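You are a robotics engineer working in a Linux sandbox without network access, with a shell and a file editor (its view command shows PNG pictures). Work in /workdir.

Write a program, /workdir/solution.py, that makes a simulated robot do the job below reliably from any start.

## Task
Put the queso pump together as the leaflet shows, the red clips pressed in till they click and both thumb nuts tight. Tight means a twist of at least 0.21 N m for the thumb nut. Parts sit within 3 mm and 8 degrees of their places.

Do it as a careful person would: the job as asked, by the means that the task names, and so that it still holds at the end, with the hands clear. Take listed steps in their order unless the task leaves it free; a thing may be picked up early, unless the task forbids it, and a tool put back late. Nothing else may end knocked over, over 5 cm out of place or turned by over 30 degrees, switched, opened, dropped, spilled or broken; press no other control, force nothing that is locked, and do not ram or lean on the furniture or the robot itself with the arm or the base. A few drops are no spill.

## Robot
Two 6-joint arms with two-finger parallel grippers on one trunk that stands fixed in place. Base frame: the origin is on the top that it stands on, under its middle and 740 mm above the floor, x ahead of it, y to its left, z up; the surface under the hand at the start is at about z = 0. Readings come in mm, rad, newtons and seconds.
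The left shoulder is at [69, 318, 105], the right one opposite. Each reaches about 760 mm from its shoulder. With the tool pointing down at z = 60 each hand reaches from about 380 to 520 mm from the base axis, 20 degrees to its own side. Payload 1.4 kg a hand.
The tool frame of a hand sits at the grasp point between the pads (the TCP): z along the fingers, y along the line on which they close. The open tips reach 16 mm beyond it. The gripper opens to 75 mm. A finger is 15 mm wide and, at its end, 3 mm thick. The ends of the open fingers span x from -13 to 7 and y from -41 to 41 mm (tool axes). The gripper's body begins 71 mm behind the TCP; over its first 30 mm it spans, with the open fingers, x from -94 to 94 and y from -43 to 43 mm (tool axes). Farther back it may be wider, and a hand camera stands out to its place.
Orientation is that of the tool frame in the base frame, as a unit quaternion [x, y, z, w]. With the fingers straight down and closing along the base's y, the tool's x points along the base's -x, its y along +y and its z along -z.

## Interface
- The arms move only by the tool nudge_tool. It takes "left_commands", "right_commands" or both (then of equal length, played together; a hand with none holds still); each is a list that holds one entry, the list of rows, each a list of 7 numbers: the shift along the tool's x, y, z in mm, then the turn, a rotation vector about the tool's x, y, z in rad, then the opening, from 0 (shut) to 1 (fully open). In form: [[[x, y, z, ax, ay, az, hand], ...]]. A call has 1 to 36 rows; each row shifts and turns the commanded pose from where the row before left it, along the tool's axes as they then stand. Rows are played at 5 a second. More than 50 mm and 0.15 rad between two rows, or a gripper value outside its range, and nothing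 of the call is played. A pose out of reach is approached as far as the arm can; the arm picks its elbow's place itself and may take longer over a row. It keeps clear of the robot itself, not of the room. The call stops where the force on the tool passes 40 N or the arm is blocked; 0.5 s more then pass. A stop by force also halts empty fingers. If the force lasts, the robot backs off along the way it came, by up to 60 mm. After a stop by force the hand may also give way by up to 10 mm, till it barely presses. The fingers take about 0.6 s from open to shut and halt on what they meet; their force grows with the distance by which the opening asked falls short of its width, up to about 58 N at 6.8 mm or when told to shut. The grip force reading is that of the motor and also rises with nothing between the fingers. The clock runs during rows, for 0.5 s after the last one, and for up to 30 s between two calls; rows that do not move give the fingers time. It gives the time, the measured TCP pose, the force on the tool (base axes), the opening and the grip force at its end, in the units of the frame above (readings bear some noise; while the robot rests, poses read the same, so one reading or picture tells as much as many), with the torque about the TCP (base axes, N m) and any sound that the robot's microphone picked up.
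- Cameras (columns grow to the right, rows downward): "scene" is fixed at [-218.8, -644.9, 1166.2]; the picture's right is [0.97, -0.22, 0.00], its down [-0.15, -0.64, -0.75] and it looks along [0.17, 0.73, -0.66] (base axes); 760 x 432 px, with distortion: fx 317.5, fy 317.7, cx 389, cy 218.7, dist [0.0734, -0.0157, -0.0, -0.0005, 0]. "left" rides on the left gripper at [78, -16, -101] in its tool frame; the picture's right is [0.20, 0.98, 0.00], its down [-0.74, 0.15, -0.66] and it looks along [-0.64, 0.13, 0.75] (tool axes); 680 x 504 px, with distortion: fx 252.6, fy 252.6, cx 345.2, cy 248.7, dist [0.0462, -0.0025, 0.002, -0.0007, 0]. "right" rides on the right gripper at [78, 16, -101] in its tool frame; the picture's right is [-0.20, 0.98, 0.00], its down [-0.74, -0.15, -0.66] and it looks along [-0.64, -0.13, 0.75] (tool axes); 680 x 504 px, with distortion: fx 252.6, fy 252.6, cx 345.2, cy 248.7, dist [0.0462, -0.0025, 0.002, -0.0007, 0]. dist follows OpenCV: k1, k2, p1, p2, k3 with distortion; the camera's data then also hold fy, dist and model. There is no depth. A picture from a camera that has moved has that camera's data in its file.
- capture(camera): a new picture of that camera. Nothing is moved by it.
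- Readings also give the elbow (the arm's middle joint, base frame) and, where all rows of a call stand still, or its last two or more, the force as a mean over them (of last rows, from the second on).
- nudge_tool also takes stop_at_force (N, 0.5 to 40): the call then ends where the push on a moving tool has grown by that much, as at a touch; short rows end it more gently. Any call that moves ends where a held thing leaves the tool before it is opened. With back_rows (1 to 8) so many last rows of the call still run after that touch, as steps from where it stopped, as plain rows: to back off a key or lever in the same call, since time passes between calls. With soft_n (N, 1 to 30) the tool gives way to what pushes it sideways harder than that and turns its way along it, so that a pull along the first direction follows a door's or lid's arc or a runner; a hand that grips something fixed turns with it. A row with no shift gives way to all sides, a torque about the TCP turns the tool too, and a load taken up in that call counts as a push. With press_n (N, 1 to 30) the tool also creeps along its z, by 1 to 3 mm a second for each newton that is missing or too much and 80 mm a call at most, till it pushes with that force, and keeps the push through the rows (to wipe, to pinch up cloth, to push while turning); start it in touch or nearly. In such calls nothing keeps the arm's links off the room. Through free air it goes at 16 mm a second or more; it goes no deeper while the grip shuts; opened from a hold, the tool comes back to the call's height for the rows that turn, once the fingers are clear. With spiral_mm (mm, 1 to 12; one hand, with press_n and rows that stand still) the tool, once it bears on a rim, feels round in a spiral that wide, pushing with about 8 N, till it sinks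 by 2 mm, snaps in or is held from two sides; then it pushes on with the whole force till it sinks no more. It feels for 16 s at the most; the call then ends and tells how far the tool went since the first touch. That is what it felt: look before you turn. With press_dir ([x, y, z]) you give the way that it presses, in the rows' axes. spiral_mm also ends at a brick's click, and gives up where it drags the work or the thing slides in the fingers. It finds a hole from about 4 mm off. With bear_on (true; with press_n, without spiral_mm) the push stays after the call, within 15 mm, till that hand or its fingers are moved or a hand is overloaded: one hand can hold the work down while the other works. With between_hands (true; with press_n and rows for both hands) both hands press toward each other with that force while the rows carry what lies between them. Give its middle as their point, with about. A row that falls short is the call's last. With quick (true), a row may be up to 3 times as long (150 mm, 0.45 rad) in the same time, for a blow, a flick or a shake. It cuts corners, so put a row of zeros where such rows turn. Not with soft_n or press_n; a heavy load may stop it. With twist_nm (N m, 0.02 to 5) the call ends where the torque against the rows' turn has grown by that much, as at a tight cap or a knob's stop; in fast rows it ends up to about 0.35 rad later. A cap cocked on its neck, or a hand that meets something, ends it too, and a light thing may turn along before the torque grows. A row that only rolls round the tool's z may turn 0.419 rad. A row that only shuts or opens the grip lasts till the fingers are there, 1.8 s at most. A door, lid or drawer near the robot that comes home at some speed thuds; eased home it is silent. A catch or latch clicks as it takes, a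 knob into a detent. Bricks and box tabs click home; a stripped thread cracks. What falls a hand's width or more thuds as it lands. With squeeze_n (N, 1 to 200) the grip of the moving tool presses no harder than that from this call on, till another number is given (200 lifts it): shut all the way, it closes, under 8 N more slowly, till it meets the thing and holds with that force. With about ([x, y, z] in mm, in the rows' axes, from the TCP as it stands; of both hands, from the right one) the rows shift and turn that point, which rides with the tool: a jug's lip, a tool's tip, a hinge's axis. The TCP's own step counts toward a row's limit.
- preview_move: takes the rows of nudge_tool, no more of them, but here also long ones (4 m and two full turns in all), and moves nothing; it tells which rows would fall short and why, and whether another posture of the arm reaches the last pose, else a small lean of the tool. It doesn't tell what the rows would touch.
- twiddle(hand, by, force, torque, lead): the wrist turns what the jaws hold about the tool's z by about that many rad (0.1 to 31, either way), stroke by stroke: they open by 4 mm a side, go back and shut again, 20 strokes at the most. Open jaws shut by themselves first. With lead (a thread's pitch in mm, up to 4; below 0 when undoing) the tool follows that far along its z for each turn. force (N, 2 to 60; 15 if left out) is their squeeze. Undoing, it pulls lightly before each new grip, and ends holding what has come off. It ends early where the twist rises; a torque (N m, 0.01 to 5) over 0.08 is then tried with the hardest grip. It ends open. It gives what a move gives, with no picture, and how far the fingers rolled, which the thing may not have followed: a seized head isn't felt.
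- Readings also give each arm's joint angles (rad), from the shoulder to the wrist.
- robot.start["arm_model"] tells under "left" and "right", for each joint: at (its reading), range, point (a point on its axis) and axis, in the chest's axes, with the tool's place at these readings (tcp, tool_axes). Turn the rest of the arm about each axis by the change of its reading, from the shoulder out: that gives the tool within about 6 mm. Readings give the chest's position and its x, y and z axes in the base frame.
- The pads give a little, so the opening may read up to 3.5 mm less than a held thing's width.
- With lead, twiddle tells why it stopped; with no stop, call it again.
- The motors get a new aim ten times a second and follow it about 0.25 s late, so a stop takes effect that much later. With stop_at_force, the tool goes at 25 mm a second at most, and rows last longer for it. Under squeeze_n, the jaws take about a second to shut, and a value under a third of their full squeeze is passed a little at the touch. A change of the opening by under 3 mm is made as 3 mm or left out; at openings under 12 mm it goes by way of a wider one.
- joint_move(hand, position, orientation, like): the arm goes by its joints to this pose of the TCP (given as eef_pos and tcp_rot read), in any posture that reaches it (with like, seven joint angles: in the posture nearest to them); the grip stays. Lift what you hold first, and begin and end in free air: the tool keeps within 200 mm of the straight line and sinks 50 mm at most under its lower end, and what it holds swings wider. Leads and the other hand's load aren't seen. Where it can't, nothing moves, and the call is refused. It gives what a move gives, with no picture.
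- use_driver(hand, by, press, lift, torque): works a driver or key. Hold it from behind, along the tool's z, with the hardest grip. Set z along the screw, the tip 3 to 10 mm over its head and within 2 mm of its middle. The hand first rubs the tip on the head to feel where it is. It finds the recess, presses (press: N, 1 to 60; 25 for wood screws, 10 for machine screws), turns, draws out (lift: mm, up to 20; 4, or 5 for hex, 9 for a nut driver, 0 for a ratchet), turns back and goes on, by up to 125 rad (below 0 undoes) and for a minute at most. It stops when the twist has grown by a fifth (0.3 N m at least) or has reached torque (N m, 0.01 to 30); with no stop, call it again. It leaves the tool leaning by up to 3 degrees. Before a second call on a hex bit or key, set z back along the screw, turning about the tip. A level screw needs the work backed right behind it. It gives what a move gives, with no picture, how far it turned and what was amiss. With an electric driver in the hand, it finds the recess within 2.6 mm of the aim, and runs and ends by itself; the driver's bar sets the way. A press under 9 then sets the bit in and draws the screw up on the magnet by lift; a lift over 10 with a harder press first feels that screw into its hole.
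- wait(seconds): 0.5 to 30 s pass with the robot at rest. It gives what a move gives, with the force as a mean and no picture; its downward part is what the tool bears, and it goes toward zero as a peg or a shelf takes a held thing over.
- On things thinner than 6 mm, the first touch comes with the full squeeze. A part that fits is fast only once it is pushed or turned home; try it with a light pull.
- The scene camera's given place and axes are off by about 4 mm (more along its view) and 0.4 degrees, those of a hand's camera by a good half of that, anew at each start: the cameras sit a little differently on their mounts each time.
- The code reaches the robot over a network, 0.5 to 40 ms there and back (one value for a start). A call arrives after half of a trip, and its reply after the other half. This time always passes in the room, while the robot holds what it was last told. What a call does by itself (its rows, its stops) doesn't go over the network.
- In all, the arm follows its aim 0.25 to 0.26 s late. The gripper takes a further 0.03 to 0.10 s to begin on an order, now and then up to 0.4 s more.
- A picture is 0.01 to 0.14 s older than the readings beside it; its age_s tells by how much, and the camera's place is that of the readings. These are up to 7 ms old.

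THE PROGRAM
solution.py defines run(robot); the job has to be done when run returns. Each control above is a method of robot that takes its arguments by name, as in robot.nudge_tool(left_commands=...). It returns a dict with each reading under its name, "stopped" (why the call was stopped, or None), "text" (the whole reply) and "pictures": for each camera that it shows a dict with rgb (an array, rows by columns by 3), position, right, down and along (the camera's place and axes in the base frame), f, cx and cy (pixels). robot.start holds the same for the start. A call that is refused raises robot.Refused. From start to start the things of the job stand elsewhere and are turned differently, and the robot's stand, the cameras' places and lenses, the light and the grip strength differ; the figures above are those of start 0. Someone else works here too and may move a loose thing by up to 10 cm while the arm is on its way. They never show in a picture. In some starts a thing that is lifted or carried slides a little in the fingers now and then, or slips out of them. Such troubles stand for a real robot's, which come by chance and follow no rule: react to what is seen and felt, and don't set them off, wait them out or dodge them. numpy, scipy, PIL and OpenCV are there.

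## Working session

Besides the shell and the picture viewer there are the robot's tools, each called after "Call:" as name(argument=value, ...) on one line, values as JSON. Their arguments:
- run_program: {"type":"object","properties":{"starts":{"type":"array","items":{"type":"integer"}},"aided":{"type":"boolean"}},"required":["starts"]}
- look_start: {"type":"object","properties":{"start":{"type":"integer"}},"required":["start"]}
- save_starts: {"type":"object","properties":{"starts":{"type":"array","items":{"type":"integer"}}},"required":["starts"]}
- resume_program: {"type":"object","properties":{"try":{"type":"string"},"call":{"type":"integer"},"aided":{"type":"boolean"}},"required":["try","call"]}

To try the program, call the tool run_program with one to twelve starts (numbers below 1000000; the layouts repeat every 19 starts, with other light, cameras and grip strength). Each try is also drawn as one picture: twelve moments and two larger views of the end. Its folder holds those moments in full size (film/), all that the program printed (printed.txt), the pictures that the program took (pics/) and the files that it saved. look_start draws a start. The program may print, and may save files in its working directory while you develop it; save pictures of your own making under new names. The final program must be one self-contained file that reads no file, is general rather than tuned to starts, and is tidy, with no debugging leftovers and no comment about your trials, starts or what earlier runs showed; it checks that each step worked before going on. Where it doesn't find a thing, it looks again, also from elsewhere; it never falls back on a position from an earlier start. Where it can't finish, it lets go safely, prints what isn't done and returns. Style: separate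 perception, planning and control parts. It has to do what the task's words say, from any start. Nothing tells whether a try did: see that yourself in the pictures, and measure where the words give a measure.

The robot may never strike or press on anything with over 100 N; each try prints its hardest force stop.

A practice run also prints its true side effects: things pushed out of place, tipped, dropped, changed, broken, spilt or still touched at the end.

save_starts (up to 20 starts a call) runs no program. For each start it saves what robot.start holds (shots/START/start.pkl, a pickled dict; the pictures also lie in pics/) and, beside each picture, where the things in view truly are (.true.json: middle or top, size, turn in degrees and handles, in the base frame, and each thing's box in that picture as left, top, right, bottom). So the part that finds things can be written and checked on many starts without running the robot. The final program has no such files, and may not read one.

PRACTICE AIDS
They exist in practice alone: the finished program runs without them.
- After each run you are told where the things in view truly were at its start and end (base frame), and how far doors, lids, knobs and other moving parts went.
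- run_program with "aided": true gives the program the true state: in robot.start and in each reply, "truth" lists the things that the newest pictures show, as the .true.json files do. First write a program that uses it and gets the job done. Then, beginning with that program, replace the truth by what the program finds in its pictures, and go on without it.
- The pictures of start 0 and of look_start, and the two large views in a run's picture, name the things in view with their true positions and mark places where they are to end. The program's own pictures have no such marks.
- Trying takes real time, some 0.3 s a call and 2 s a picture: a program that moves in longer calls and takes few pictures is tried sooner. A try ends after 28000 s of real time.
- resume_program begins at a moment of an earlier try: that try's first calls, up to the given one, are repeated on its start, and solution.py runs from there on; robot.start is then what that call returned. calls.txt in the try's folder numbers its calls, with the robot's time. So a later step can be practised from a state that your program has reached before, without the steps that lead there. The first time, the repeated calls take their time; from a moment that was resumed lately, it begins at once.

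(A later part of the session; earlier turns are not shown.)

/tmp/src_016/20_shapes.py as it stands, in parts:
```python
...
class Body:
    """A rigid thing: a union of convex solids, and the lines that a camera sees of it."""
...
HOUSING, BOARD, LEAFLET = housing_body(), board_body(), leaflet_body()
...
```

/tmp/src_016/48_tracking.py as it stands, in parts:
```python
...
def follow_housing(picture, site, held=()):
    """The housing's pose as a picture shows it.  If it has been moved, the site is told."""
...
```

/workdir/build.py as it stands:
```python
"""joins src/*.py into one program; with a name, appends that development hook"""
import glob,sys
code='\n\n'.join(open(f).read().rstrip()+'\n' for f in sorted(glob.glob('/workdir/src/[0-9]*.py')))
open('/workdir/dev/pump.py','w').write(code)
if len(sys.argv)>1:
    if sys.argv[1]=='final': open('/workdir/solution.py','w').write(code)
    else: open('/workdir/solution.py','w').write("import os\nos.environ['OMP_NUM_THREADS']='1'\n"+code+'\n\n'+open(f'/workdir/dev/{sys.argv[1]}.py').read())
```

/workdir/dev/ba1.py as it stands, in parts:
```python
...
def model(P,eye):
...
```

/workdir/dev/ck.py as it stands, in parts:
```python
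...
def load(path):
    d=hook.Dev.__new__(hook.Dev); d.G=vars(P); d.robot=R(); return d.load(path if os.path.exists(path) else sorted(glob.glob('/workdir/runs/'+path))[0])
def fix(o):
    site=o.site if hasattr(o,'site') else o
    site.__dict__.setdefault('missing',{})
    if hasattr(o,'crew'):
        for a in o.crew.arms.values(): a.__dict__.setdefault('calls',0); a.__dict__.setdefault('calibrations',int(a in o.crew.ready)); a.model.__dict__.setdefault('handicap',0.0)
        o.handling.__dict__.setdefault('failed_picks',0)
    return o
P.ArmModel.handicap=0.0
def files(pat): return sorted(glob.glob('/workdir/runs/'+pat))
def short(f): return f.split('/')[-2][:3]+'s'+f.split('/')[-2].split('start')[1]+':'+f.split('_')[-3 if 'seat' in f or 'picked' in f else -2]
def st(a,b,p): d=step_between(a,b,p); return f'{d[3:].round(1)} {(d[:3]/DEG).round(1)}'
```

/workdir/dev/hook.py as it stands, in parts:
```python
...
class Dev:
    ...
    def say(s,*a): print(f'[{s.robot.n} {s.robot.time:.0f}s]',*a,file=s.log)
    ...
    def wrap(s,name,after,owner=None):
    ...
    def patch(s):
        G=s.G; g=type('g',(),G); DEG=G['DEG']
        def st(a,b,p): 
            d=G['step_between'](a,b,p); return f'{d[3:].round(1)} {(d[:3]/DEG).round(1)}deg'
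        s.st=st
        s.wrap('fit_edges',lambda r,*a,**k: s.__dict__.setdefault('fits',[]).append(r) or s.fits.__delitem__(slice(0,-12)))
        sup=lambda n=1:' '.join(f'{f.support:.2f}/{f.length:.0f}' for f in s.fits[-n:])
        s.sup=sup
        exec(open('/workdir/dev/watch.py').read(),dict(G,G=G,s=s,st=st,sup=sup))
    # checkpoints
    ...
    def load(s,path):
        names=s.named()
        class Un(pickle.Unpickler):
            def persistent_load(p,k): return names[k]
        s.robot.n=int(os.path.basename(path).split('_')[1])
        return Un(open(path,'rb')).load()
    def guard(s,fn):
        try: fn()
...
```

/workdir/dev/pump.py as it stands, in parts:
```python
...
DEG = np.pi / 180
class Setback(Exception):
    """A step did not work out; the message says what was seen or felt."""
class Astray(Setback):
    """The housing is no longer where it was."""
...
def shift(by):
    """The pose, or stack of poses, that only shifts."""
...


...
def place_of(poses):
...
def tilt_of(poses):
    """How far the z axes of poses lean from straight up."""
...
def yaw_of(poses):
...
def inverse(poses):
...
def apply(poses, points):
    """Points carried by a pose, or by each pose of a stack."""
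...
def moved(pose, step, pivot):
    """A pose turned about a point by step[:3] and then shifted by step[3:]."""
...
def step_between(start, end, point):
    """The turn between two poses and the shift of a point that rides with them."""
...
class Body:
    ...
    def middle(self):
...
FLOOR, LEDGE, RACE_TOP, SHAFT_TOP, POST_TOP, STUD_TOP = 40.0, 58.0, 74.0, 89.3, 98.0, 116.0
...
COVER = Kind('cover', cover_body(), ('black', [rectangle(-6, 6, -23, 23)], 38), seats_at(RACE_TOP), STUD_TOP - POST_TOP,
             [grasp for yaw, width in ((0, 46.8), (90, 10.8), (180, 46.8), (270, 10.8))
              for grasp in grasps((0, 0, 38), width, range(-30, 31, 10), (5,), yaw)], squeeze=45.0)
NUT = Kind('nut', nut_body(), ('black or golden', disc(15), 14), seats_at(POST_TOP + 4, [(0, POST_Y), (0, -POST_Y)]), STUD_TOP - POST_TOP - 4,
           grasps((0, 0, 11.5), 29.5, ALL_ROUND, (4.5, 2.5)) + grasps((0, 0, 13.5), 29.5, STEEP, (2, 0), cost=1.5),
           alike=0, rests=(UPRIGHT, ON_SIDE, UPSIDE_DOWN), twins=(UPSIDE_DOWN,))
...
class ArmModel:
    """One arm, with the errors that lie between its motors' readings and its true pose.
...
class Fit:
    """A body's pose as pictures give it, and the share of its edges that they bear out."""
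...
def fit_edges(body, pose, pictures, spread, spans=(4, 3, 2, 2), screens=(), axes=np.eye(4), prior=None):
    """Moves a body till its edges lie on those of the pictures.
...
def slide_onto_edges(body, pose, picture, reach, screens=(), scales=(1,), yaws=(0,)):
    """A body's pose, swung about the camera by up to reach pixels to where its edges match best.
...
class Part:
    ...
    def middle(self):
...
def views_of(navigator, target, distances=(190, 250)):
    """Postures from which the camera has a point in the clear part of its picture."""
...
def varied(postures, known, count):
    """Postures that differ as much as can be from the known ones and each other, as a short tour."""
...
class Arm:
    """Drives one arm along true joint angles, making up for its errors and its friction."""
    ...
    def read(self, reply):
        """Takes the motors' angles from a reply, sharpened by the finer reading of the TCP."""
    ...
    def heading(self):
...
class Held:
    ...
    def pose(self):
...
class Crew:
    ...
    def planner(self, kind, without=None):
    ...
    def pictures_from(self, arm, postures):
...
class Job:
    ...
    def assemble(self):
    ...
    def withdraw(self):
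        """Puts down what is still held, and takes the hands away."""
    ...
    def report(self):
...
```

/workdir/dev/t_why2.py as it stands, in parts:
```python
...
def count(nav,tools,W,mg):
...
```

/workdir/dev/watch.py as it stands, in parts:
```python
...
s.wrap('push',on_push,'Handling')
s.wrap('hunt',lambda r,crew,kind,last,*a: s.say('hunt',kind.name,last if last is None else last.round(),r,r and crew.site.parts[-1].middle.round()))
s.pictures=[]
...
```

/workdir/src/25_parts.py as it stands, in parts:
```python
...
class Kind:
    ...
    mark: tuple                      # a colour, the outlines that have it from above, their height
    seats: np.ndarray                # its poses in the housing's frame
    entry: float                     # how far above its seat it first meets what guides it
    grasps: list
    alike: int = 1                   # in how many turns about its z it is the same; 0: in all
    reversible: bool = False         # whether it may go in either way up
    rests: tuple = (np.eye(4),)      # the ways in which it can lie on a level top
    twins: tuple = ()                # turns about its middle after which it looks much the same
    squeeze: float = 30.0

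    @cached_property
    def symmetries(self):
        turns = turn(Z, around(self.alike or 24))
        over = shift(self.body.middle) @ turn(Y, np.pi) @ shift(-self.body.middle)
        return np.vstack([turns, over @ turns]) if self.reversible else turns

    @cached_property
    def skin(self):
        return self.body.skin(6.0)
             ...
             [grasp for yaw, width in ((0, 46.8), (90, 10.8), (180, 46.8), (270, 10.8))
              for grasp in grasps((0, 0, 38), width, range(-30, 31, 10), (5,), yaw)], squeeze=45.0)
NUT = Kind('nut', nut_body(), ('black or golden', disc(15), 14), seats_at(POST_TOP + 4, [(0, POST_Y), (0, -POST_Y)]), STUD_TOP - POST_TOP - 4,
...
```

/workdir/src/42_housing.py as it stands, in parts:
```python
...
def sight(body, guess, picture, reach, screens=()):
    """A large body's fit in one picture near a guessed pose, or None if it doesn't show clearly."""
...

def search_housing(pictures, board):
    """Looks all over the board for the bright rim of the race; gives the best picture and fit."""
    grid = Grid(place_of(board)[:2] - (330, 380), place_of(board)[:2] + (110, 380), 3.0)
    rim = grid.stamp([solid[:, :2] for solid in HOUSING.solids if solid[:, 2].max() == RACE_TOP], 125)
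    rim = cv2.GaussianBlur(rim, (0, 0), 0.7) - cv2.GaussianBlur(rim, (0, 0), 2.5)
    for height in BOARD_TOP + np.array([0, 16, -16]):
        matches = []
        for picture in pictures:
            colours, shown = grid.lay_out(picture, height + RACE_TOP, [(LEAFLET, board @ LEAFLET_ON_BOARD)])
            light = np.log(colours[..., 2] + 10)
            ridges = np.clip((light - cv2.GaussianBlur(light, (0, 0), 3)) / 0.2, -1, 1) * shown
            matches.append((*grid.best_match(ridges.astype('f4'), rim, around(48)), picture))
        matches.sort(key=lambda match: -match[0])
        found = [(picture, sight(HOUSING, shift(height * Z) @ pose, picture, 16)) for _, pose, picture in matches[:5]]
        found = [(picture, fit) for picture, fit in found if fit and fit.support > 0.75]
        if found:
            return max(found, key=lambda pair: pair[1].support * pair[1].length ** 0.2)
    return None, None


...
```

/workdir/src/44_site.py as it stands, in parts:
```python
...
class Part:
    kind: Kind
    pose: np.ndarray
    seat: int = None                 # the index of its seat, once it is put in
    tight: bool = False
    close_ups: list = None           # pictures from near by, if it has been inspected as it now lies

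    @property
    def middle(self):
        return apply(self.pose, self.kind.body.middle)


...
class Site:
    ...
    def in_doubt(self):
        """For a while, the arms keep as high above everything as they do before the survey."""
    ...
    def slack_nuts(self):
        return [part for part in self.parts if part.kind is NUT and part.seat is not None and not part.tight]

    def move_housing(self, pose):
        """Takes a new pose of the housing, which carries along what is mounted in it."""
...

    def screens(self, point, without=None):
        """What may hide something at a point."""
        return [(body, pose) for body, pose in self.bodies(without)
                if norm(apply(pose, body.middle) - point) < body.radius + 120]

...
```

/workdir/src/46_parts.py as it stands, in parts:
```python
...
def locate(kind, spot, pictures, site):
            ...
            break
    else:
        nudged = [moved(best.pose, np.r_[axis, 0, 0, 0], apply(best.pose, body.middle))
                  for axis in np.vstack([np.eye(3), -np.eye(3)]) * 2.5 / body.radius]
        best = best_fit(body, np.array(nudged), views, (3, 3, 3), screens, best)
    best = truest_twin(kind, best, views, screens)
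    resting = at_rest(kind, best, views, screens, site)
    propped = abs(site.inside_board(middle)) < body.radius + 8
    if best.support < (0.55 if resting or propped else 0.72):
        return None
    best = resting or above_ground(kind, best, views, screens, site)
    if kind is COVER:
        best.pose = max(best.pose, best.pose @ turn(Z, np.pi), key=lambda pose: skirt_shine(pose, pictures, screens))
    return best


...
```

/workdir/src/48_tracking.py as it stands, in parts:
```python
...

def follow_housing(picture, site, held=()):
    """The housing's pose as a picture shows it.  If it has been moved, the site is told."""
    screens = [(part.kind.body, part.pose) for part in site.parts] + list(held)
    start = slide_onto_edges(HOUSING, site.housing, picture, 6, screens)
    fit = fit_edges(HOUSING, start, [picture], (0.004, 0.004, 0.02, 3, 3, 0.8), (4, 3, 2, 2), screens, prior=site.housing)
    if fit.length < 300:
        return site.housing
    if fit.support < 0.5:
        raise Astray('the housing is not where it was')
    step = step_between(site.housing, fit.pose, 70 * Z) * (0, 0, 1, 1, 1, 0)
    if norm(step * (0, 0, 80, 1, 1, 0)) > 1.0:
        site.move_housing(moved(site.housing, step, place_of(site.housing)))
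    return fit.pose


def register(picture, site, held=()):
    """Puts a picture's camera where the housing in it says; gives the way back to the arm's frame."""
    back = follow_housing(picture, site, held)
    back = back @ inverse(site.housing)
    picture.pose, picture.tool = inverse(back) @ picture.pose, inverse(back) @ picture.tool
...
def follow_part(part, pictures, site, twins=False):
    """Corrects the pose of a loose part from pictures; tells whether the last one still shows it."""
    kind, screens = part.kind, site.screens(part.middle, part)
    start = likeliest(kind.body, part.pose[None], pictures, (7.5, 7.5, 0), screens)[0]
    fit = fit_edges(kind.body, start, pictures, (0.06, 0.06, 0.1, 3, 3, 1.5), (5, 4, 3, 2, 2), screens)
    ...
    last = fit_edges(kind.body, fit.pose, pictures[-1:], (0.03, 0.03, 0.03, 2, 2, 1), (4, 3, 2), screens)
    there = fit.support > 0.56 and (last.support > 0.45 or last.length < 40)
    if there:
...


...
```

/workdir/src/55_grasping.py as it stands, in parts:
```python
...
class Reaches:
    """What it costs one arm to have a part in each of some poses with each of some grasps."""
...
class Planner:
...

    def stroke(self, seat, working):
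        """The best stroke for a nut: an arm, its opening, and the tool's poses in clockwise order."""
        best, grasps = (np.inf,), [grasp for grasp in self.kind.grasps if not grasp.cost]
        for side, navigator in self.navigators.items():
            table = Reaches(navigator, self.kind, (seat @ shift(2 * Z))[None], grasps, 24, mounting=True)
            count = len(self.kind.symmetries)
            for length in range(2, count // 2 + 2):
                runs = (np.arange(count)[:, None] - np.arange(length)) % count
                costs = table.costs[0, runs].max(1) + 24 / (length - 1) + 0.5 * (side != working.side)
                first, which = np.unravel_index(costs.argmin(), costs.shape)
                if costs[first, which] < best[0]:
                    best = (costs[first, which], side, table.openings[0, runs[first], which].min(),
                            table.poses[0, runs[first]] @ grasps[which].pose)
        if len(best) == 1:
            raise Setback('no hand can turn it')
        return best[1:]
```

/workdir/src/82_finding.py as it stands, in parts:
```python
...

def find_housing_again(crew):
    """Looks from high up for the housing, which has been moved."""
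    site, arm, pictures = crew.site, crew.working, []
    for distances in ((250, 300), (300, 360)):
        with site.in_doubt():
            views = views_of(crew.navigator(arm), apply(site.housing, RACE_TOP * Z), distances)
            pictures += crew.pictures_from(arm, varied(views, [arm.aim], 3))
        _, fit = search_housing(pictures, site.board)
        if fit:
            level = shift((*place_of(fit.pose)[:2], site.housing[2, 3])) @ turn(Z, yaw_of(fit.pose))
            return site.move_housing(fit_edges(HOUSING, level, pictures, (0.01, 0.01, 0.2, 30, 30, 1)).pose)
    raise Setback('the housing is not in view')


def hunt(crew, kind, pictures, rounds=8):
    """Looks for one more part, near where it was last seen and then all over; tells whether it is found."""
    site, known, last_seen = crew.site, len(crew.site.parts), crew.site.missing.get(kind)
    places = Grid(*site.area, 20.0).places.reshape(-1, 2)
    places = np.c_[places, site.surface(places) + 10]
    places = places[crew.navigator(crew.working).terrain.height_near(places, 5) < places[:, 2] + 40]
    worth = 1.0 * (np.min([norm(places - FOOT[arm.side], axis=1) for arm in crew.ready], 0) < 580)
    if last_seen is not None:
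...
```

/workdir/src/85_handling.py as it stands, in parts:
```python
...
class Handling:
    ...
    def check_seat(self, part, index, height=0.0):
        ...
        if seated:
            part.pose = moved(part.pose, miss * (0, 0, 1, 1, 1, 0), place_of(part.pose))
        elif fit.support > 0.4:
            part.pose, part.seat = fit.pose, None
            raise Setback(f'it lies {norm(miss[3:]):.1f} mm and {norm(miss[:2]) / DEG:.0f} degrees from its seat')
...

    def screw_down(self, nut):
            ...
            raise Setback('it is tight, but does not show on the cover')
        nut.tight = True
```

```bash
cd /workdir/runs; for k in cover tube rotor retainer bush roller clip nut; do echo -n "$k: "; cat 02[0-4]_*/log.txt 01[5-9]_*/log.txt | grep "follow_part $k" | awk '{split($6,a,"/"); print a[1] ($5=="True"?"":"F")}' | sort -n | head -14 | tr '\n' ' '; echo; done; echo; for k in cover tube rotor retainer bush roller clip nut; do echo -n "seat $k: "; cat 02[0-4]_*/log.txt 01[5-9]_*/log.txt | grep "at seat $k" | awk '{print $6}' | sort -n | head -12 | tr '\n' ' '; echo; done; cat 02[0-4]_*/log.txt | grep "  housing" | awk '{split($4,a,"/"); if (a[2]>=300) print a[1]}' | sort -n | head -30 | tr '\n' ' '
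```

```text
cover: 0.51 0.61 0.64 0.67 0.70 0.70 0.74 0.76 0.78 0.79 0.79 0.79 0.80 0.81 
tube: 0.37F 0.42 0.44 0.44F 0.48 0.48 0.49 0.49 0.49 0.54F 0.64 0.71 0.75 0.75 
rotor: 0.05F 0.41 0.41 0.43 0.43 0.45F 0.71 0.73 0.75 0.76 0.77 0.77 0.78 0.78 
retainer: 0.55F 0.68 0.71 0.72 0.73 0.73F 0.74 0.74 0.75 0.75 0.76 0.76 0.77 0.77 
bush: 0.03F 0.06F 0.71 0.71 0.74 0.74 0.74 0.76 0.77 0.77 0.78 0.79 0.80 0.80 
roller: 0.05F 0.05F 0.08F 0.09F 0.10F 0.17F 0.18F 0.19F 0.20F 0.21F 0.24F 0.45F 0.46F 0.47F 
clip: 0.07F 0.07F 0.18F 0.19F 0.20F 0.21F 0.21F 0.24F 0.26F 0.27F 0.31F 0.32F 0.33F 0.33F 
nut: 0.06F 0.10F 0.12F 0.12F 0.15F 0.16F 0.18F 0.21 0.21 0.24 0.30F 0.38F 0.45F 0.49F 

seat cover: 0.70 0.70 0.70 0.71 0.74 0.75 0.76 0.76 0.76/2591 0.77 0.77 0.77 
seat tube: 0.44/1784 0.48/1694 0.49/1725 0.54/2149 0.63/2029 0.65 0.67/1421 0.71/1834 0.73 0.76 0.79 0.79 
seat rotor: 0.30/2218 0.36/2039 0.38/1808 0.39/2197 0.41/1904 0.41/2225 0.43/1814 0.43/1879 0.45/1937 0.51/1796 0.59 0.59 
seat retainer: 0.69 0.71 0.72 0.73/1887 0.74/2149 0.75 0.75 0.75 0.75 0.75/1876 0.75/2126 0.76 
seat bush: 0.84 0.85/511 0.87/548 0.87/604 0.88 0.88 0.88/544 0.89 0.89 0.89/555 0.89/618 0.90 
seat roller: 0.11 0.11 0.12 0.14 0.15 0.18 0.19 0.21 0.28 0.29 0.55/354 0.57/354 
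seat clip: 0.70 0.71 0.73 0.73 0.76 0.77 0.78 0.78 0.79 0.79 0.79 0.80 
seat nut: 0.08 0.09 0.76 0.78 0.79 0.79 0.79 0.81 0.81 0.81 0.81/647 0.83 
0.75 0.76 0.76 0.77 0.78 0.78 0.78 0.79 0.79 0.79 0.79 0.79 0.79 0.79 0.80 0.80 0.80 0.80 0.80 0.80 0.80 0.80 0.80 0.81 0.81 0.81 0.81 0.81 0.81 0.81 
```

```bash
cd /workdir; python3 - <<'EOF'
def sub(f,a,b,n=1):
    p='src/'+f; s=open(p).read(); assert s.count(a)>=1,(f,a); assert n!=1 or s.count(a)==1,(f,a,s.count(a)); open(p,'w').write(s.replace(a,b))
sub('25_parts.py',"    squeeze: float = 30.0\n","    squeeze: float = 30.0\n    plain: float = 0.55              # the share of its edges that must show for it to count as seen\n")
sub('25_parts.py',"(5,), yaw)], squeeze=45.0)","(5,), yaw)], squeeze=45.0, plain=0.5)")
sub('46_parts.py',"(0.55 if resting or propped else 0.72)","(kind.plain if resting or propped or kind.large else 0.72)")
sub('48_tracking.py',"fit.support > 0.56 and","fit.support > kind.plain and")
EOF
python3 build.py; sed -n 1,168p src/20_shapes.py; sed -n 231,241p src/20_shapes.py; sed -n 58,83p src/40_picture.py
```

```text
# ----------------------------------------------------------------------------------------------
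# Shapes
# ----------------------------------------------------------------------------------------------

class Body:
    """A rigid thing: a union of convex solids, and the lines that a camera sees of it."""

    def __init__(self, spacing=2.5):
        self.spacing = spacing
        self.solids = []
        self.lines = []

    def solid(self, *corners):
        self.solids.append(np.vstack(corners))

    def line(self, start, end, radius=0.0):
        """A sharp edge or, with a radius, the two flanks of a rod with this axis."""
        start, end = np.asarray(start, float), np.asarray(end, float)
        count = max(1, round(norm(end - start) / self.spacing))
        for part in (np.arange(count) + 0.5) / count:
            for flank in {radius, -radius}:
                self.lines.append([*(start + part * (end - start)), *(end - start) / count, flank])

    def outline(self, corners, z, closed=True):
        corners = lifted(corners, z)
        for start, end in zip(corners, np.roll(corners, -1, 0)[:None if closed else -1]):
            self.line(start, end)

    def arc(self, radius, z, centre=(0, 0), span=2 * np.pi, thickness=0.0):
        """A round edge, or the flanks of a bent rod; its middle lies toward +x."""
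        count = max(8, round(radius * span / self.spacing))
        for angle in ((np.arange(count) + 0.5) / count - 0.5) * span:
            along = np.array([-np.sin(angle), np.cos(angle), 0]) * radius * span / count
            for flank in {thickness, -thickness}:
                self.lines.append([*ring(radius, [angle], centre)[0], z, *along, flank])

    def block(self, corners, z0, z1):
        """A prism whose edges are not drawn."""
        self.solid(lifted(corners, z0), lifted(corners, z1))

    def prism(self, corners, z0, z1):
        self.block(corners, z0, z1)
        self.outline(corners, z0)
        self.outline(corners, z1)
        for corner in corners:
            self.line((*corner, z0), (*corner, z1))

    def cylinder(self, radius, z0, z1, centre=(0, 0), bore=None):
        self.block(ring(radius, around(12 if radius < 9 else 20), centre), z0, z1)
        self.line((*centre, z0), (*centre, z1), radius)
        for z in (z0, z1):
            self.arc(radius, z, centre)
            if bore:
                self.arc(bore, z, centre)

    @cached_property
    def corners(self):
        return np.vstack(self.solids)

    @cached_property
    def middle(self):
        return (self.corners.min(0) + self.corners.max(0)) / 2

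    @cached_property
    def radius(self):
        return norm(self.corners - self.middle, axis=1).max()

    @cached_property
    def samples(self):
        return np.array(self.lines)

    @cached_property
    def faces(self):
        """The planes of all solids, and the index at which each solid's planes begin."""
        planes = [np.unique(ConvexHull(s).equations.round(3), axis=0) for s in self.solids]
        return np.vstack(planes).astype('f4'), np.cumsum([0] + [len(p) for p in planes[:-1]])

    def hides(self, points, eye, grown=-0.35):
        """For each point, whether the body stands between it and the eye."""
        rays = points - eye
        nearest = np.clip(rays @ (self.middle - eye) / np.sum(rays * rays, 1), 0, 1)
        hidden = norm(eye + nearest[:, None] * rays - self.middle, axis=1) < self.radius + 1
        if hidden.any():
            planes, firsts = self.faces
            at_point = planes[:, :3] @ points[hidden].T.astype('f4') + (planes[:, 3:] - grown)
            at_eye = planes[:, :3] @ eye[:, None].astype('f4') + (planes[:, 3:] - grown)
            crossing = at_point / (at_point - at_eye + 1e-9)
            enters = np.where(at_point > 0, np.where(at_eye > 0, 2, crossing), 0)
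            leaves = np.where(at_eye > 0, crossing, 1)
            hidden[hidden] = (np.maximum.reduceat(enters, firsts) < np.minimum.reduceat(leaves, firsts)).any(0)
        return hidden

    def edges(self, eye):
        """Points on the edges that show from an eye, and the piece of edge each stands for."""
        points, pieces, flank = self.samples[:, :3], self.samples[:, 3:6], self.samples[:, 6:]
        along = unit(pieces)
        toward = eye - points
        toward -= along * np.sum(toward * along, 1, keepdims=True)
        sine = np.clip(flank / (norm(toward, axis=1, keepdims=True) + 1e-6), -1, 1)
        toward = unit(toward)
        points = points + flank * (sine * toward + np.sqrt(1 - sine ** 2) * np.cross(along, toward))
        shown = ~self.hides(points, eye)
        return points[shown], pieces[shown]

    def skin(self, spacing):
        """Points spread over the surface."""
        points = []
        for corners in self.solids:
            for a, b, c in corners[ConvexHull(corners).simplices]:
                steps = np.linspace(0, 1, 2 + int(2 * max(norm(b - a), norm(c - a)) / spacing))
                s, t = (grid.ravel() for grid in np.meshgrid(steps, steps))
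                inside = s + t <= 1.0001
                points.append(a + np.outer(s[inside], b - a) + np.outer(t[inside], c - a))
        points = np.vstack([self.corners] + points)
        return points[np.unique(np.floor(points / spacing), axis=0, return_index=True)[1]]


# The housing's frame lies at the foot of the shaft, with x toward the round end of the race.
FLOOR, LEDGE, RACE_TOP, SHAFT_TOP, POST_TOP, STUD_TOP = 40.0, 58.0, 74.0, 89.3, 98.0, 116.0
CAVITY, RACE_INSIDE, RACE_OUTSIDE = 32.3, 47.65, 56.2
TUBE_BEND, TUBE_LEG = 39.5, 117.5
SLOT_X, POST_Y = -78.0, 72.0
PINS = rectangle(-15, 15, -15, 15)
BOARD_TOP = 12.0
LEAFLET_ON_BOARD = shift((74.5, 0, BOARD_TOP))


def housing_body():
    body = Body(spacing=3.0)
    front, back, width = -92.15, -63.8, 62.1
    slot0, slot1, channel0, channel1, notch0, notch1 = -84.45, -71.65, 31.85, 47.2, 23.1, 55.9
    body.block(rectangle(-95, 71, -85.5, 85.5), 0, FLOOR - 1.5)
    body.block(rectangle(-93.5, 69.5, -84, 84), 0, FLOOR)
    body.block(rectangle(front, back, -width, width), FLOOR, LEDGE)
    bend = np.linspace(-np.pi / 2, np.pi / 2, 11)
    for inner, outer, top in ((CAVITY, RACE_OUTSIDE, LEDGE), (RACE_INSIDE, RACE_OUTSIDE, RACE_TOP)):
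        for angles in zip(bend, bend[1:]):
            body.block(np.vstack([ring(inner + 0.3, angles), ring(outer, angles)]), FLOOR, top)
        for side in (1, -1):
            body.block(rectangle(back - 1, 1, side * inner, side * outer), FLOOR, top)
    body.block(rectangle(front, back, -notch0, notch0), LEDGE - 1, RACE_TOP)
    for x0, x1 in ((front, slot0), (slot1, back)):
        body.block(rectangle(x0, x1, -channel0, channel0), LEDGE - 1, RACE_TOP)
        for side in (1, -1):
            body.block(rectangle(x0, x1, side * channel1, side * width), LEDGE - 1, RACE_TOP)
    for side in (1, -1):
        mirror = np.array([1, side])
        body.block(rectangle(front, back, notch1, width) * mirror, LEDGE - 1, RACE_TOP)
        wall = [(0, RACE_OUTSIDE), (back, RACE_OUTSIDE), (back, width), (front, width),
                (front, channel1), (slot0, channel1), (slot0, notch1), (slot1, notch1),
                (slot1, RACE_INSIDE), (0, RACE_INSIDE)]
        island = [(front, 0), (front, channel0), (slot0, channel0), (slot0, notch0), (slot1, notch0),
                  (slot1, channel0), (back, channel0), (back, 0)]
        body.outline(wall * mirror, RACE_TOP, closed=False)
        body.outline(island * mirror, RACE_TOP, closed=False)
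        body.line((back, side * CAVITY, LEDGE), (0, side * CAVITY, LEDGE))
        body.line((front, side * channel0, LEDGE), (front, side * channel1, LEDGE))
        for x in (front, back):
            body.line((x, side * width, FLOOR), (x, side * width, RACE_TOP))
        body.cylinder(8, FLOOR, POST_TOP, (0, side * POST_Y))
        body.cylinder(2.55, POST_TOP, STUD_TOP, (0, side * POST_Y))
    for radius, z in ((RACE_OUTSIDE, RACE_TOP), (RACE_INSIDE, RACE_TOP), (CAVITY, LEDGE)):
        body.arc(radius, z, span=np.pi)
    body.prism(rectangle(-5, 5, -5, 5), FLOOR, SHAFT_TOP - 3)
    body.prism(rectangle(-3.5, 3.5, -3.5, 3.5), SHAFT_TOP - 0.8, SHAFT_TOP)
    return body


def cover_body():
    body = Body(spacing=3.5)
    body.prism(rectangle(-60, 60, -86, 86), 24, 28)
    body.prism(rectangle(-5.4, 5.4, -23.4, 23.4), 28, 46)
    bend = ring(56, np.linspace(-np.pi / 2, np.pi / 2, 9))
    body.block(np.vstack([bend, [(-60, 56), (-60, -56)]]), 0, 24)
    for y in (POST_Y, -POST_Y):
        body.arc(3.75, 28, (0, y))
    return body


    def shows(self, points, screens=()):
        """Whether points lie in the picture, hidden neither by the hand nor by (body, pose) screens."""
        pixels = self.pixels(points)
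        shown = ((pixels > 3) & (pixels < self.size - 4)).all(-1)
        screens = [(body, pose, 0.0) for body, pose in screens]
        if self.arm:
            screens.append((hand_body(round(self.opening)), self.tool, 0.8))
        for body, pose, grown in screens:
            back = inverse(pose)
            shown[shown] = ~body.hides(apply(back, points[shown]), apply(back, self.eye), grown)
        return shown

    def sample(self, pixels, image=None, smooth=cv2.INTER_LINEAR):
        """An image's values at a two-dimensional array of pixel places."""
        image = self.rgb if image is None else image
        return cv2.remap(image, pixels.astype('f4'), None, smooth, borderMode=cv2.BORDER_REPLICATE).astype('f4')

    def edges_of(self, body, pose, screens=()):
        """A body's edge points in view: their places, pixels, normals and lengths in the picture."""
        points, pieces = body.edges(apply(inverse(pose), self.eye))
        points, pieces = apply(pose, points), pieces @ pose[:3, :3].T
        shown = self.shows(points, screens)
        points, pixels = points[shown], self.pixels(points[shown])
        along = (self.pixels(points + pieces[shown] / 10) - pixels) * 10
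        return points, pixels, unit(along)[:, ::-1] * (-1, 1), norm(along, axis=1)
```

```bash
cd /workdir; python3 - <<'EOF'
def sub(f,a,b,n=1):
    p='src/'+f; s=open(p).read(); assert s.count(a)>=1,(f,a); assert n!=1 or s.count(a)==1,(f,a,s.count(a)); open(p,'w').write(s.replace(a,b))
sub('20_shapes.py',"""    @cached_property
    def corners(self):""",'''    def joined(self, other, pose):
        """One body made of this and another, which has a pose in this one's frame."""
        body, lines = Body(), other.samples
        body.solids = self.solids + [apply(pose, corners) for corners in other.solids]
        body.lines = np.vstack([self.samples, np.c_[apply(pose, lines[:, :3]), lines[:, 3:6] @ pose[:3, :3].T, lines[:, 6]]])
        return body

    @cached_property
    def corners(self):''')
EOF
python3 build.py; cd dev; cat > t_x.py <<'EOF'
from ck import *
for f in files('024_*/ck_*seat_nut.pkl')[::2]:
    part,seat,pics,site=load(f); fix(site)
    cover=[p for p in site.parts if p.kind is COVER][0]
    J=HOUSING.joined(COVER.body,inverse(site.housing)@cover.pose)
    print(short(f),'cover off',st(site.seat(COVER,0),cover.pose,np.zeros(3)))
    for pic in pics[:2]:
        out=''
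        for body,screens in ((HOUSING,[(p.kind.body,p.pose) for p in site.parts]),(J,[(p.kind.body,p.pose) for p in site.parts if p is not cover])):
            start=slide_onto_edges(body,site.housing,pic,6,screens)
            fit=fit_edges(body,start,[pic],(0.004,0.004,0.02,3,3,0.8),(4,3,2,2),screens,prior=site.housing)
            out+=f'   {fit.support:.2f}/{fit.length:4.0f} {st(site.housing,fit.pose,inverse(site.housing)[:3,:3]@part.middle+inverse(site.housing)[:3,3])}'
        # with the housing 10 mm off
        off=shift((7,7,0))@site.housing
        start=slide_onto_edges(J,off,pic,6,screens); fit=fit_edges(J,start,[pic],(0.004,0.004,0.02,3,3,0.8),(4,3,2,2),screens,prior=off)
        print(out,f' | off {fit.support:.2f} {norm(step_between(site.housing,fit.pose,70*Z)[3:]):.1f}')
EOF
OMP_NUM_THREADS=1 python3 t_x.py
```

```text
024s201:0595 cover off [ 0.3 -0.1  0. ] [-0.   0.  -0.2]
   0.77/  79 [-2.5  1.7 -0. ] [-0.   0.  -0.6]   0.74/1384 [0.9 1.3 1.5] [0.  0.  0.6]  | off 0.26 9.2
   0.84/ 586 [-0.2 -0.1  0.1] [ 0.1 -0.1 -0. ]   0.76/1801 [ 1.1 -0.3  1.2] [-0.2  0.3  0.3]  | off 0.58 1.9
024s201:0728 cover off [ 0.3 -0.1  0. ] [-0.   0.  -0.2]
   0.00/   0 [0. 0. 0.] [ 0. -0.  0.]   0.88/ 852 [0.9 0.6 0.6] [-0.1 -0.4 -0.2]  | off 0.46 14.4
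   0.69/  29 [ 0.2  0.1 -0. ] [-0. -0.  0.]   0.94/ 490 [ 0.9 -0.3  1. ] [-0.  -0.2 -0.4]  | off 0.26 10.8
024s202:0707 cover off [-0.4  0.8  0. ] [-0.   0.  -0.2]
   0.79/ 225 [-0.5  0.4  0.2] [-0.1 -0.3 -0.1]   0.74/1652 [ 1.1 -0.3  0.1] [ 0.4 -0.1  0.2]  | off 0.40 8.8
   0.85/ 360 [-0.  0. -0.] [-0. -0.  0.]   0.78/1546 [ 0.7 -0.2  0.6] [0.  0.1 0.2]  | off 0.54 3.9
024s202:0827 cover off [-0.4  0.8  0. ] [ 0.   0.  -0.2]
   0.82/ 205 [-0.1  0.2  0.7] [0.1 0.1 0.1]   0.74/1466 [0.5 0.5 1.3] [0.5 0.6 0.3]  | off 0.40 6.6
   0.96/ 207 [-0.  -0.2 -0.4] [-0.1 -0.  -0.1]   0.87/ 874 [0.7 0.1 1.3] [ 0.1 -0.1  0.2]  | off 0.34 7.2
024s203:0617 cover off [ 0.6 -0.3  0. ] [-0.  -0.  -0.3]
   0.61/  68 [-0.4  1.4  0.1] [-0.  -0.   0.2]   0.69/1135 [-0.1  1.   1.1] [ 0.3 -0.5  0.5]  | off 0.40 6.7
   0.00/   0 [0. 0. 0.] [-0. -0. -0.]   0.88/ 558 [-0.5 -1.5  1.1] [-0.2 -0.1 -0. ]  | off 0.55 7.1
024s203:0730 cover off [ 0.6 -0.3 -0. ] [ 0.  -0.  -0.3]
   0.71/ 204 [ 0.2 -0.1  0.4] [-0.1  0.1 -0.2]   0.75/1421 [-0.6  0.3  2.1] [ 0.1 -0.5  0.2]  | off 0.47 4.0
   0.85/ 253 [-0.1 -0.7  0.3] [ 0.   0.1 -0.2]   0.76/ 759 [-1.1 -0.2  1. ] [ 0.2 -0.5  0.2]  | off 0.19 7.2
024s204:0589 cover off [ 0.3 -1.2  0. ] [-0.  -0.   0.2]
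   0.70/  71 [ 0.  -0.4  0.1] [ 0.  0. -0.]   0.85/1022 [ 0.1 -0.   1.3] [ 0.  -0.1  0.1]  | off 0.54 4.9
   0.00/   0 [0. 0. 0.] [-0.  0.  0.]   0.93/ 626 [ 0.5 -1.7  0.5] [-0.2  0.1 -0.3]  | off 0.63 6.7
024s204:0702 cover off [ 0.3 -1.2  0. ] [-0.  -0.   0.2]
   0.00/   0 [0. 0. 0.] [-0. -0.  0.]   0.91/ 809 [1.3 0.6 0.3] [ 0.1 -0.2 -0.1]  | off 0.38 13.4
   0.79/  30 [-0.1 -0.2 -0. ] [-0. -0.  0.]   0.92/ 420 [ 1.2 -0.1  0.5] [ 0.1 -0.1 -0.2]  | off 0.34 8.7
024s205:0646 cover off [ 0.8 -1.2  0. ] [0.  0.  0.3]
   0.71/  67 [-0.5  1.7  0.1] [0.  0.  0.2]   0.73/1116 [-0.3  2.   1.3] [ 0.  -0.4  0.3]  | off 0.42 9.0
   0.00/   0 [0. 0. 0.] [-0. -0.  0.]   0.89/ 566 [-0.7  0.1  1. ] [-0.1 -0.1 -0.1]  | off 0.62 7.3
024s205:0832 cover off [ 0.8 -1.2  0. ] [-0.  -0.   0.3]
   0.00/   0 [0. 0. 0.] [-0. -0.  0.]   0.92/ 668 [-0.1  1.5  0.7] [-0.  -0.4 -0.2]  | off 0.39 15.0
   0.36/  38 [ 0.3  0.4 -0. ] [-0.  0. -0.]   0.70/1186 [ 0.4 -1.2  0.7] [-0.2 -0.2 -0.4]  | off 0.36 12.3
024s205:0938 cover off [ 0.8 -1.2  0. ] [-0.  -0.   0.3]
   0.85/  35 [-0.2  0.6  0. ] [ 0.   0.  -0.2]   0.74/ 491 [-0.4  1.3  1.2] [0.  0.1 0.1]  | off 0.23 6.3
   0.81/ 283 [ 0.3 -0.2  0.5] [ 0.   0.1 -0.2]   0.78/1520 [-0.1  0.8  0.4] [-0.4 -0.1 -0. ]  | off 0.28 6.4
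024s206:0682 cover off [-0.5 -0.1  0. ] [0.  0.  0.1]
   0.50/  14 [0.7 0.1 0. ] [-0.  -0.   0.1]   0.94/ 553 [0.4 1.1 0.3] [-0.2 -0.1  0. ]  | off 0.48 6.6
   0.00/   0 [0. 0. 0.] [0. 0. 0.]   0.69/ 643 [ 0.3  0.8 -0.7] [ 0.8 -0.3  0.5]  | off 0.37 8.4
024s207:0608 cover off [ 0.9 -1.   0. ] [-0.   0.  -0.5]
   0.00/   0 [0. 0. 0.] [ 0. -0.  0.]   0.84/1072 [-0.2  0.7  0.7] [0.1 0.  0.6]  | off 0.26 10.9
   0.00/   0 [0. 0. 0.] [ 0. -0.  0.]   0.83/ 664 [-0.1  0.6  0.4] [-0.1 -0.3  0.6]  | off 0.23 6.7
024s207:1375 cover off [ 0.9 -1.   0. ] [-0.   0.  -0.5]
   0.51/ 193 [-4.3  0.1 -0.3] [ 0.   0.  -0.1]   0.45/1580 [-3.   0.3 -0.2] [ 0.3 -0.1  0.5]  | off 0.32 9.5
   0.16/  69 [-0.1  2.5 -0. ] [-0.  -0.  -0.4]   0.38/1122 [-3.6  1.7 -1.1] [0.2 0.2 0.4]  | off 0.19 8.7
024s208:0672 cover off [ 0.9 -0.1  0. ] [-0.   0.  -0.1]
   0.77/  64 [-0.1  0.5  0.1] [-0. -0.  0.]   0.77/1304 [0.3 1.  1.4] [ 0.1 -0.2  0.1]  | off 0.43 7.4
   0.00/   0 [0. 0. 0.] [-0.  0.  0.]   0.91/ 591 [ 0.3 -1.3  0.5] [-0.3  0.2 -0.3]  | off 0.61 6.7
024s208:0779 cover off [ 0.9 -0.1  0. ] [-0.   0.  -0.1]
   0.00/   0 [0. 0. 0.] [-0.  0.  0.]   0.93/ 584 [0.6 1.4 0.3] [ 0.1 -0.3 -0.1]  | off 0.32 15.3
   0.96/  39 [ 0.2  0.8 -0.1] [-0.  -0.   0.5]   0.80/ 453 [0.1 1.1 0.5] [ 0.1 -0.  -0.2]  | off 0.30 5.0
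024s210:0583 cover off [-0.3 -0.3  0. ] [ 0.   0.  -0.3]
   0.83/ 247 [ 1.  -1.5 -0.1] [ 0.1  0.1 -0.4]   0.70/1357 [ 1.5 -0.8  0.9] [-0.4  0.1 -0.1]  | off 0.46 4.1
   0.94/ 442 [-0.   0.   0.3] [-0.1 -0.1  0. ]   0.77/1704 [0.7 0.6 1.2] [0.2 0.3 0.2]  | off 0.34 6.5
024s210:0707 cover off [-0.3 -0.3  0. ] [ 0.   0.  -0.3]
   0.82/ 237 [-0.6 -0.6 -0.2] [-0.  -0.1 -0. ]   0.77/1534 [-0.3  0.5  1.1] [0.1 0.2 0.3]  | off 0.43 7.1
   0.85/ 769 [-0.1  0.1  0.1] [-0.  -0.1  0. ]   0.62/2181 [0.2 0.5 0.8] [0.1 0.4 0.1]  | off 0.33 7.9
024s211:0700 cover off [ 0.5 -0.5  0. ] [-0.  -0.   0.4]
   0.96/ 132 [0.1 0.4 0. ] [ 0. -0.  0.]   0.82/ 798 [0.  1.7 0.8] [ 0.4 -0.1  0.2]  | off 0.37 9.3
   0.77/ 123 [-0.2 -1.9  0.5] [-0.   0.  -0.2]   0.71/1302 [ 0.6 -0.   0.6] [-0.2  0.1 -0.4]  | off 0.60 5.2
```

```bash
cd /workdir; python3 - <<'EOF'
def sub(f,a,b,n=1):
    p='src/'+f; s=open(p).read(); assert s.count(a)>=1,(f,a); assert n!=1 or s.count(a)==1,(f,a,s.count(a)); open(p,'w').write(s.replace(a,b))
sub('44_site.py',"    tight: bool = False\n","    home: bool = False               # whether it has been seen in its seat and, if a nut, is tight\n")
sub('44_site.py',"and not part.tight]","and not part.home]")
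sub('44_site.py',"""    def screens(self, point""",'''    def assembly(self):
        """The housing and the parts that are home in it, as one body in the housing's frame."""
        body = HOUSING
        for part in self.parts:
            if part.home:
                body = body.joined(part.kind.body, inverse(self.housing) @ part.pose)
        return body

    def screens(self, point''')
sub('85_handling.py',"nut.tight = True","nut.home = True")
sub('85_handling.py',"""            part.pose = moved(part.pose, miss * (0, 0, 1, 1, 1, 0), place_of(part.pose))
""","""            part.pose = moved(part.pose, miss * (0, 0, 1, 1, 1, 0), place_of(part.pose))
            part.home = part.kind is not NUT
""")
s=open('src/48_tracking.py').read()
i=s.index("def follow_housing"); j=s.index("    step = step_between(site.housing")
s=s[:i]+'''def follow_housing(picture, site, held=()):
    """The housing's pose as a picture shows it.  If it has been moved, the site is told.

    Where too little of it shows, the parts in it still tell whether it has been moved by much.
    """
    def fitted(body, hiding, reach):
        screens = [(part.kind.body, part.pose) for part in hiding] + list(held)
        start = slide_onto_edges(body, site.housing, picture, reach, screens)
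        return fit_edges(body, start, [picture], (0.004, 0.004, 0.02, 3, 3, 0.8), (4, 3, 2, 2), screens, prior=site.housing)

    fit = fitted(HOUSING, site.parts, 6)
    if fit.length < 300:
        fit = fitted(site.assembly(), [part for part in site.parts if not part.home], 12)
        in_place = norm(step_between(site.housing, fit.pose, 100 * Z)[3:5]) < 2.5
        if fit.length < 400 or in_place and fit.support > 0.5:
            return site.housing
    if fit.support < 0.5:
        raise Astray('the housing is not where it was')
'''+s[j:]
open('src/48_tracking.py','w').write(s)
s=open('src/82_finding.py').read()
i=s.index("def find_housing_again"); j=s.index("def hunt(")
s=s[:i]+'''def find_housing_again(crew):
    """Looks from high up for the housing, which has been moved."""
    site, arm, body, pictures = crew.site, crew.working, crew.site.assembly(), []
    for distances in ((250, 300), (300, 360)):
        with site.in_doubt():
            views = views_of(crew.navigator(arm), apply(site.housing, RACE_TOP * Z), distances)
            pictures += crew.pictures_from(arm, varied(views, [arm.aim], 3))
        sightings = [sight(body, site.housing, picture, 50) for picture in pictures]
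        sightings.append(search_housing(pictures, site.board, body)[1])
        fits = []
        for seen in filter(None, sightings):
            step = step_between(site.housing, seen.pose, place_of(site.housing)) * (0, 0, 1, 1, 1, 0)
            start = moved(site.housing, step, place_of(site.housing))
            fits.append(fit_edges(body, start, pictures, (0.01, 0.01, 0.2, 30, 30, 1), (8, 6, 4, 3, 2, 2)))
        best = max(fits, key=lambda fit: fit.support, default=Fit(None))
        if best.support > 0.5:
            return site.move_housing(best.pose)
    raise Setback('the housing is not in view')


'''+s[j:]
open('src/82_finding.py','w').write(s)
sub('42_housing.py',"def search_housing(pictures, board):","def search_housing(pictures, board, body=HOUSING):")
sub('42_housing.py',"found = [(picture, sight(HOUSING, shift(height","found = [(picture, sight(body, shift(height")
s=open('src/55_grasping.py').read()
i=s.index("    def stroke(self")
s=s[:i]+'''    def stroke(self, seat, working):
        """The best stroke for a nut: an arm, its opening, and the tool's poses in clockwise order."""
        best, grasps = (np.inf,), [grasp for grasp in self.kind.grasps if not grasp.cost]
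        turns = replace(self.kind, alike=72)
        for side, navigator in self.navigators.items():
            table = Reaches(navigator, turns, (seat @ shift(2 * Z))[None], grasps, 24, mounting=True)
            for steps in range(2, turns.alike // 2 + 1):
                runs = (np.arange(turns.alike)[:, None] - np.arange(steps + 1)) % turns.alike
                costs = table.costs[0, runs].max(1) + turns.alike / steps + 0.5 * (side != working.side)
                first, which = np.unravel_index(costs.argmin(), costs.shape)
                if costs[first, which] < best[0]:
                    best = (costs[first, which], side, table.openings[0, runs[first], which].min(),
                            table.poses[0, runs[first]] @ grasps[which].pose)
        if len(best) == 1:
            raise Setback('no hand can turn it')
        return best[1:]
'''
open('src/55_grasping.py','w').write(s)
s=open('dev/ck.py').read()
s=s.replace("    site.__dict__.setdefault('missing',{})\n","    site.__dict__.setdefault('missing',{})\n    for p in site.parts:\n        if 'home' not in p.__dict__: p.home=p.seat is not None and (p.kind.name!='nut' or p.__dict__.get('tight',False))\n")
open('dev/ck.py','w').write(s)
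EOF
python3 build.py; cd dev; cat > t_x.py <<'EOF'
from ck import *
for f in files('024_*/ck_*[0-9]_nut.pkl')[::2]:
    job=fix(load(f)); site=job.site; crew=job.crew
    nut=[p for p in site.parts if p.kind is NUT and p.seat is not None]
    out=short(f)
    for idx in (0,1):
        n=next((p for p in nut if p.seat==idx),None)
        t=time.time()
        try:
            side,op,tools=crew.planner(NUT,n).stroke(site.seat(NUT,idx),crew.working)
            out+=f'  | {side} op {op:.0f} span {5*(len(tools)-1)} lean {180-tilt_of(tools[0])/DEG:.0f} {time.time()-t:.1f}s'
        except Setback as e: out+=' | '+str(e)
    print(out)
EOF
OMP_NUM_THREADS=1 python3 t_x.py; grep -h "twist" ../runs/024_*/log.txt | awk '{print $NF}' | sort -n | uniq -c
```

```text
024s201:0595  | left op 44 span 160 lean 10 0.3s  | left op 44 span 180 lean 0 0.2s
024s201:0728  | left op 44 span 160 lean 10 0.1s  | left op 44 span 180 lean 0 0.2s
024s202:0707  | right op 44 span 110 lean 20 0.3s  | right op 44 span 155 lean 10 0.1s
024s202:0827  | right op 44 span 110 lean 20 0.1s  | right op 44 span 155 lean 10 0.1s
024s203:0617  | left op 44 span 170 lean 10 0.1s  | left op 44 span 180 lean 0 0.1s
024s203:0730  | left op 44 span 170 lean 10 0.1s  | left op 44 span 180 lean 0 0.1s
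024s204:0589  | left op 44 span 160 lean 10 0.1s  | left op 44 span 170 lean 10 0.1s
024s204:0702  | left op 44 span 160 lean 10 0.1s  | left op 44 span 170 lean 10 0.1s
024s205:0646  | left op 44 span 160 lean 10 0.1s  | left op 44 span 160 lean 10 0.1s
024s205:0832  | left op 44 span 160 lean 10 0.1s  | left op 44 span 160 lean 10 0.1s
024s206:0582  | left op 44 span 115 lean 12 0.3s  | left op 44 span 140 lean 22 0.2s
024s207:0537  | left op 36 span 15 lean 31 0.1s  | left op 44 span 180 lean 2 0.1s
024s207:0637  | left op 34 span 15 lean 31 0.1s  | left op 44 span 180 lean 2 0.1s
024s208:0741  | left op 44 span 165 lean 10 0.1s  | left op 44 span 180 lean 0 0.1s
024s208:0863  | left op 44 span 165 lean 10 0.1s  | left op 44 span 180 lean 0 0.1s
024s210:0669  | left op 44 span 130 lean 20 0.2s  | right op 44 span 145 lean 10 0.2s
024s210:0809  | left op 44 span 130 lean 20 0.2s  | right op 44 span 145 lean 10 0.2s
024s211:0775  | left op 44 span 155 lean 10 0.1s  | left op 44 span 180 lean 0 0.1s
    169 15
     62 120
     18 135
     50 150
     90 165
     56 180
```

```bash
cd /workdir/dev; cat > t_x.py <<'EOF'
from ck import *
job=fix(load(files('024_start207/ck_0637_nut.pkl')[0])); site=job.site; crew=job.crew
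n=next((p for p in site.parts if p.kind is NUT and p.seat==0),None)
nav=crew.planner(NUT,n).navigators['left']; turns=replace(NUT,alike=72); grasps=[g for g in NUT.grasps if not g.cost]
seat=site.seat(NUT,0); print(place_of(seat), list(crew.planner(NUT).navigators))
for rise in (24,12,0):
    t=Reaches(nav,turns,(seat@shift(2*Z))[None],grasps,rise,mounting=True)
    print('rise',rise)
    for k,g in enumerate(grasps):
        c=t.costs[0,:,k]
        if np.isfinite(c).any(): print(f'{(np.arctan2(g.pose[0,2],-g.pose[2,2]))/DEG:4.0f}',''.join('.' if not np.isfinite(x) else str(min(9,int(x))) for x in c))
EOF
OMP_NUM_THREADS=1 python3 t_x.py
```

```text
[153.08 351.43 111.21] ['left']
rise 24
  30 ...............................................................5222.....
  20 ................................................................111.....
rise 12
  30 ...............................................................52222....
  20 ....................................................11..........11111...
  10 ...............................................................1000.....
rise 0
  30 .....................................................3.........522222...
  20 ..................................................1111..........0000111.
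  10 ..................................................0000.........000000000
```

```bash
cd /workdir; python3 - <<'EOF'
s=open('dev/hook.py').read()
s=s.replace("        return Un(open(path,'rb')).load()\n","        o=Un(open(path,'rb')).load()\n        return fix(o) if hasattr(o,'crew') else o\n")
s+='''def fix(o):
    site=o.site if hasattr(o,'site') else o
    site.__dict__.setdefault('missing',{})
    for p in site.parts:
        if 'home' not in p.__dict__: p.home=p.seat is not None and (p.kind.name!='nut' or p.__dict__.get('tight',False))
    if hasattr(o,'crew'):
        for a in o.crew.arms.values(): a.__dict__.setdefault('calls',0); a.__dict__.setdefault('calibrations',int(a in o.crew.ready)); a.model.__dict__.setdefault('handicap',0.0)
        o.handling.__dict__.setdefault('failed_picks',0)
    return o
'''
open('dev/hook.py','w').write(s)
s=open('dev/ck.py').read()
i=s.index("def fix(o)"); j=s.index("P.ArmModel.handicap")
s=s[:i]+"from hook import fix\n"+s[j:]
open('dev/ck.py','w').write(s)
s=open('dev/watch.py').read()
s=s.replace("s.wrap('hunt',lambda r,crew,kind,last,*a: s.say('hunt',kind.name,last if last is None else last.round(),r,r and crew.site.parts[-1].middle.round()))",
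"s.wrap('hunt',lambda r,crew,kind,*a: s.say('hunt',kind.name,r,r and crew.site.parts[-1].middle.round()))\ns.wrap('cornered',lambda r,self,kind: r and s.say('cornered',kind.name,[p.middle.round() for p in r]),'Handling')\ns.wrap('find_housing_again',lambda r,crew: s.say('housing again',place_of(crew.site.housing).round(1),round(yaw_of(crew.site.housing)/DEG,1)))\ns.wrap('choose_push',lambda r,self,part: s.say('choose_push',r and (r.side,round(r.cost,1),r.shift.round())),'Handling')\nco=Arm.command_outright\ndef outright(self,command):\n    before=place_of(self.tool); n=self.calls; co(self,command); s.say('  outright after',n,'moved',(place_of(self.tool)-before).round(1),'heading',self.heading.round(1))\nArm.command_outright=outright")
open('dev/watch.py','w').write(s)
EOF
cat dev/res.py; grep -n "DONE\|!!" runs/024_start207/log.txt | tail -12 | cut -c1-150; ls runs/024_start207/ck_*nut* 
```

```text
job=dev.job=load('024_start209/ck_*picked_cover*'); dev.pictures=[]
hunt0=hunt
import builtins
dev.G['hunt']=lambda crew,kind,last,pics,rounds=3: hunt0(crew,kind,last,pics,3)
job.advance(COVER)
603:[1455 2334s] !! nut: the housing is not in view
604:[1467 2363s] !! nut: the housing is not in view
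605:[1479 2392s] !! nut: the housing is not in view
606:[1491 2421s] !! nut: the housing is not in view
607:[1503 2450s] !! nut: the housing is not in view
608:[1515 2480s] !! nut: the housing is not in view
609:[1527 2509s] !! nut: the housing is not in view
610:[1539 2538s] !! nut: the housing is not in view
611:[1551 2567s] !! nut: the housing is not in view
612:[1563 2596s] !! nut: the housing is not in view
613:[1563 2596s] !! the nut could not be put in
614:[1564 2603s] !! not done: nut
runs/024_start207/ck_0509_insp_nut.pkl
runs/024_start207/ck_0520_picked_nut.pkl
runs/024_start207/ck_0537_nut.pkl
runs/024_start207/ck_0537_seat_nut.pkl
runs/024_start207/ck_0608_nut.pkl
runs/024_start207/ck_0608_seat_nut.pkl
runs/024_start207/ck_0612_insp_nut.pkl
runs/024_start207/ck_0620_picked_nut.pkl
runs/024_start207/ck_0637_nut.pkl
runs/024_start207/ck_0637_seat_nut.pkl
runs/024_start207/ck_1375_seat_nut.pkl
runs/024_start207/ck_1379_seat_nut.pkl
```

```bash
cd /workdir; cat > dev/res.py <<'EOF'
job=dev.job=load('024_start207/ck_0637_nut*'); dev.pictures=[]
for a in job.crew.arms.values(): a.calls=50
job.assemble(); job.withdraw(); job.report()
EOF
python3 build.py h_res
```

```text
(no output)
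```

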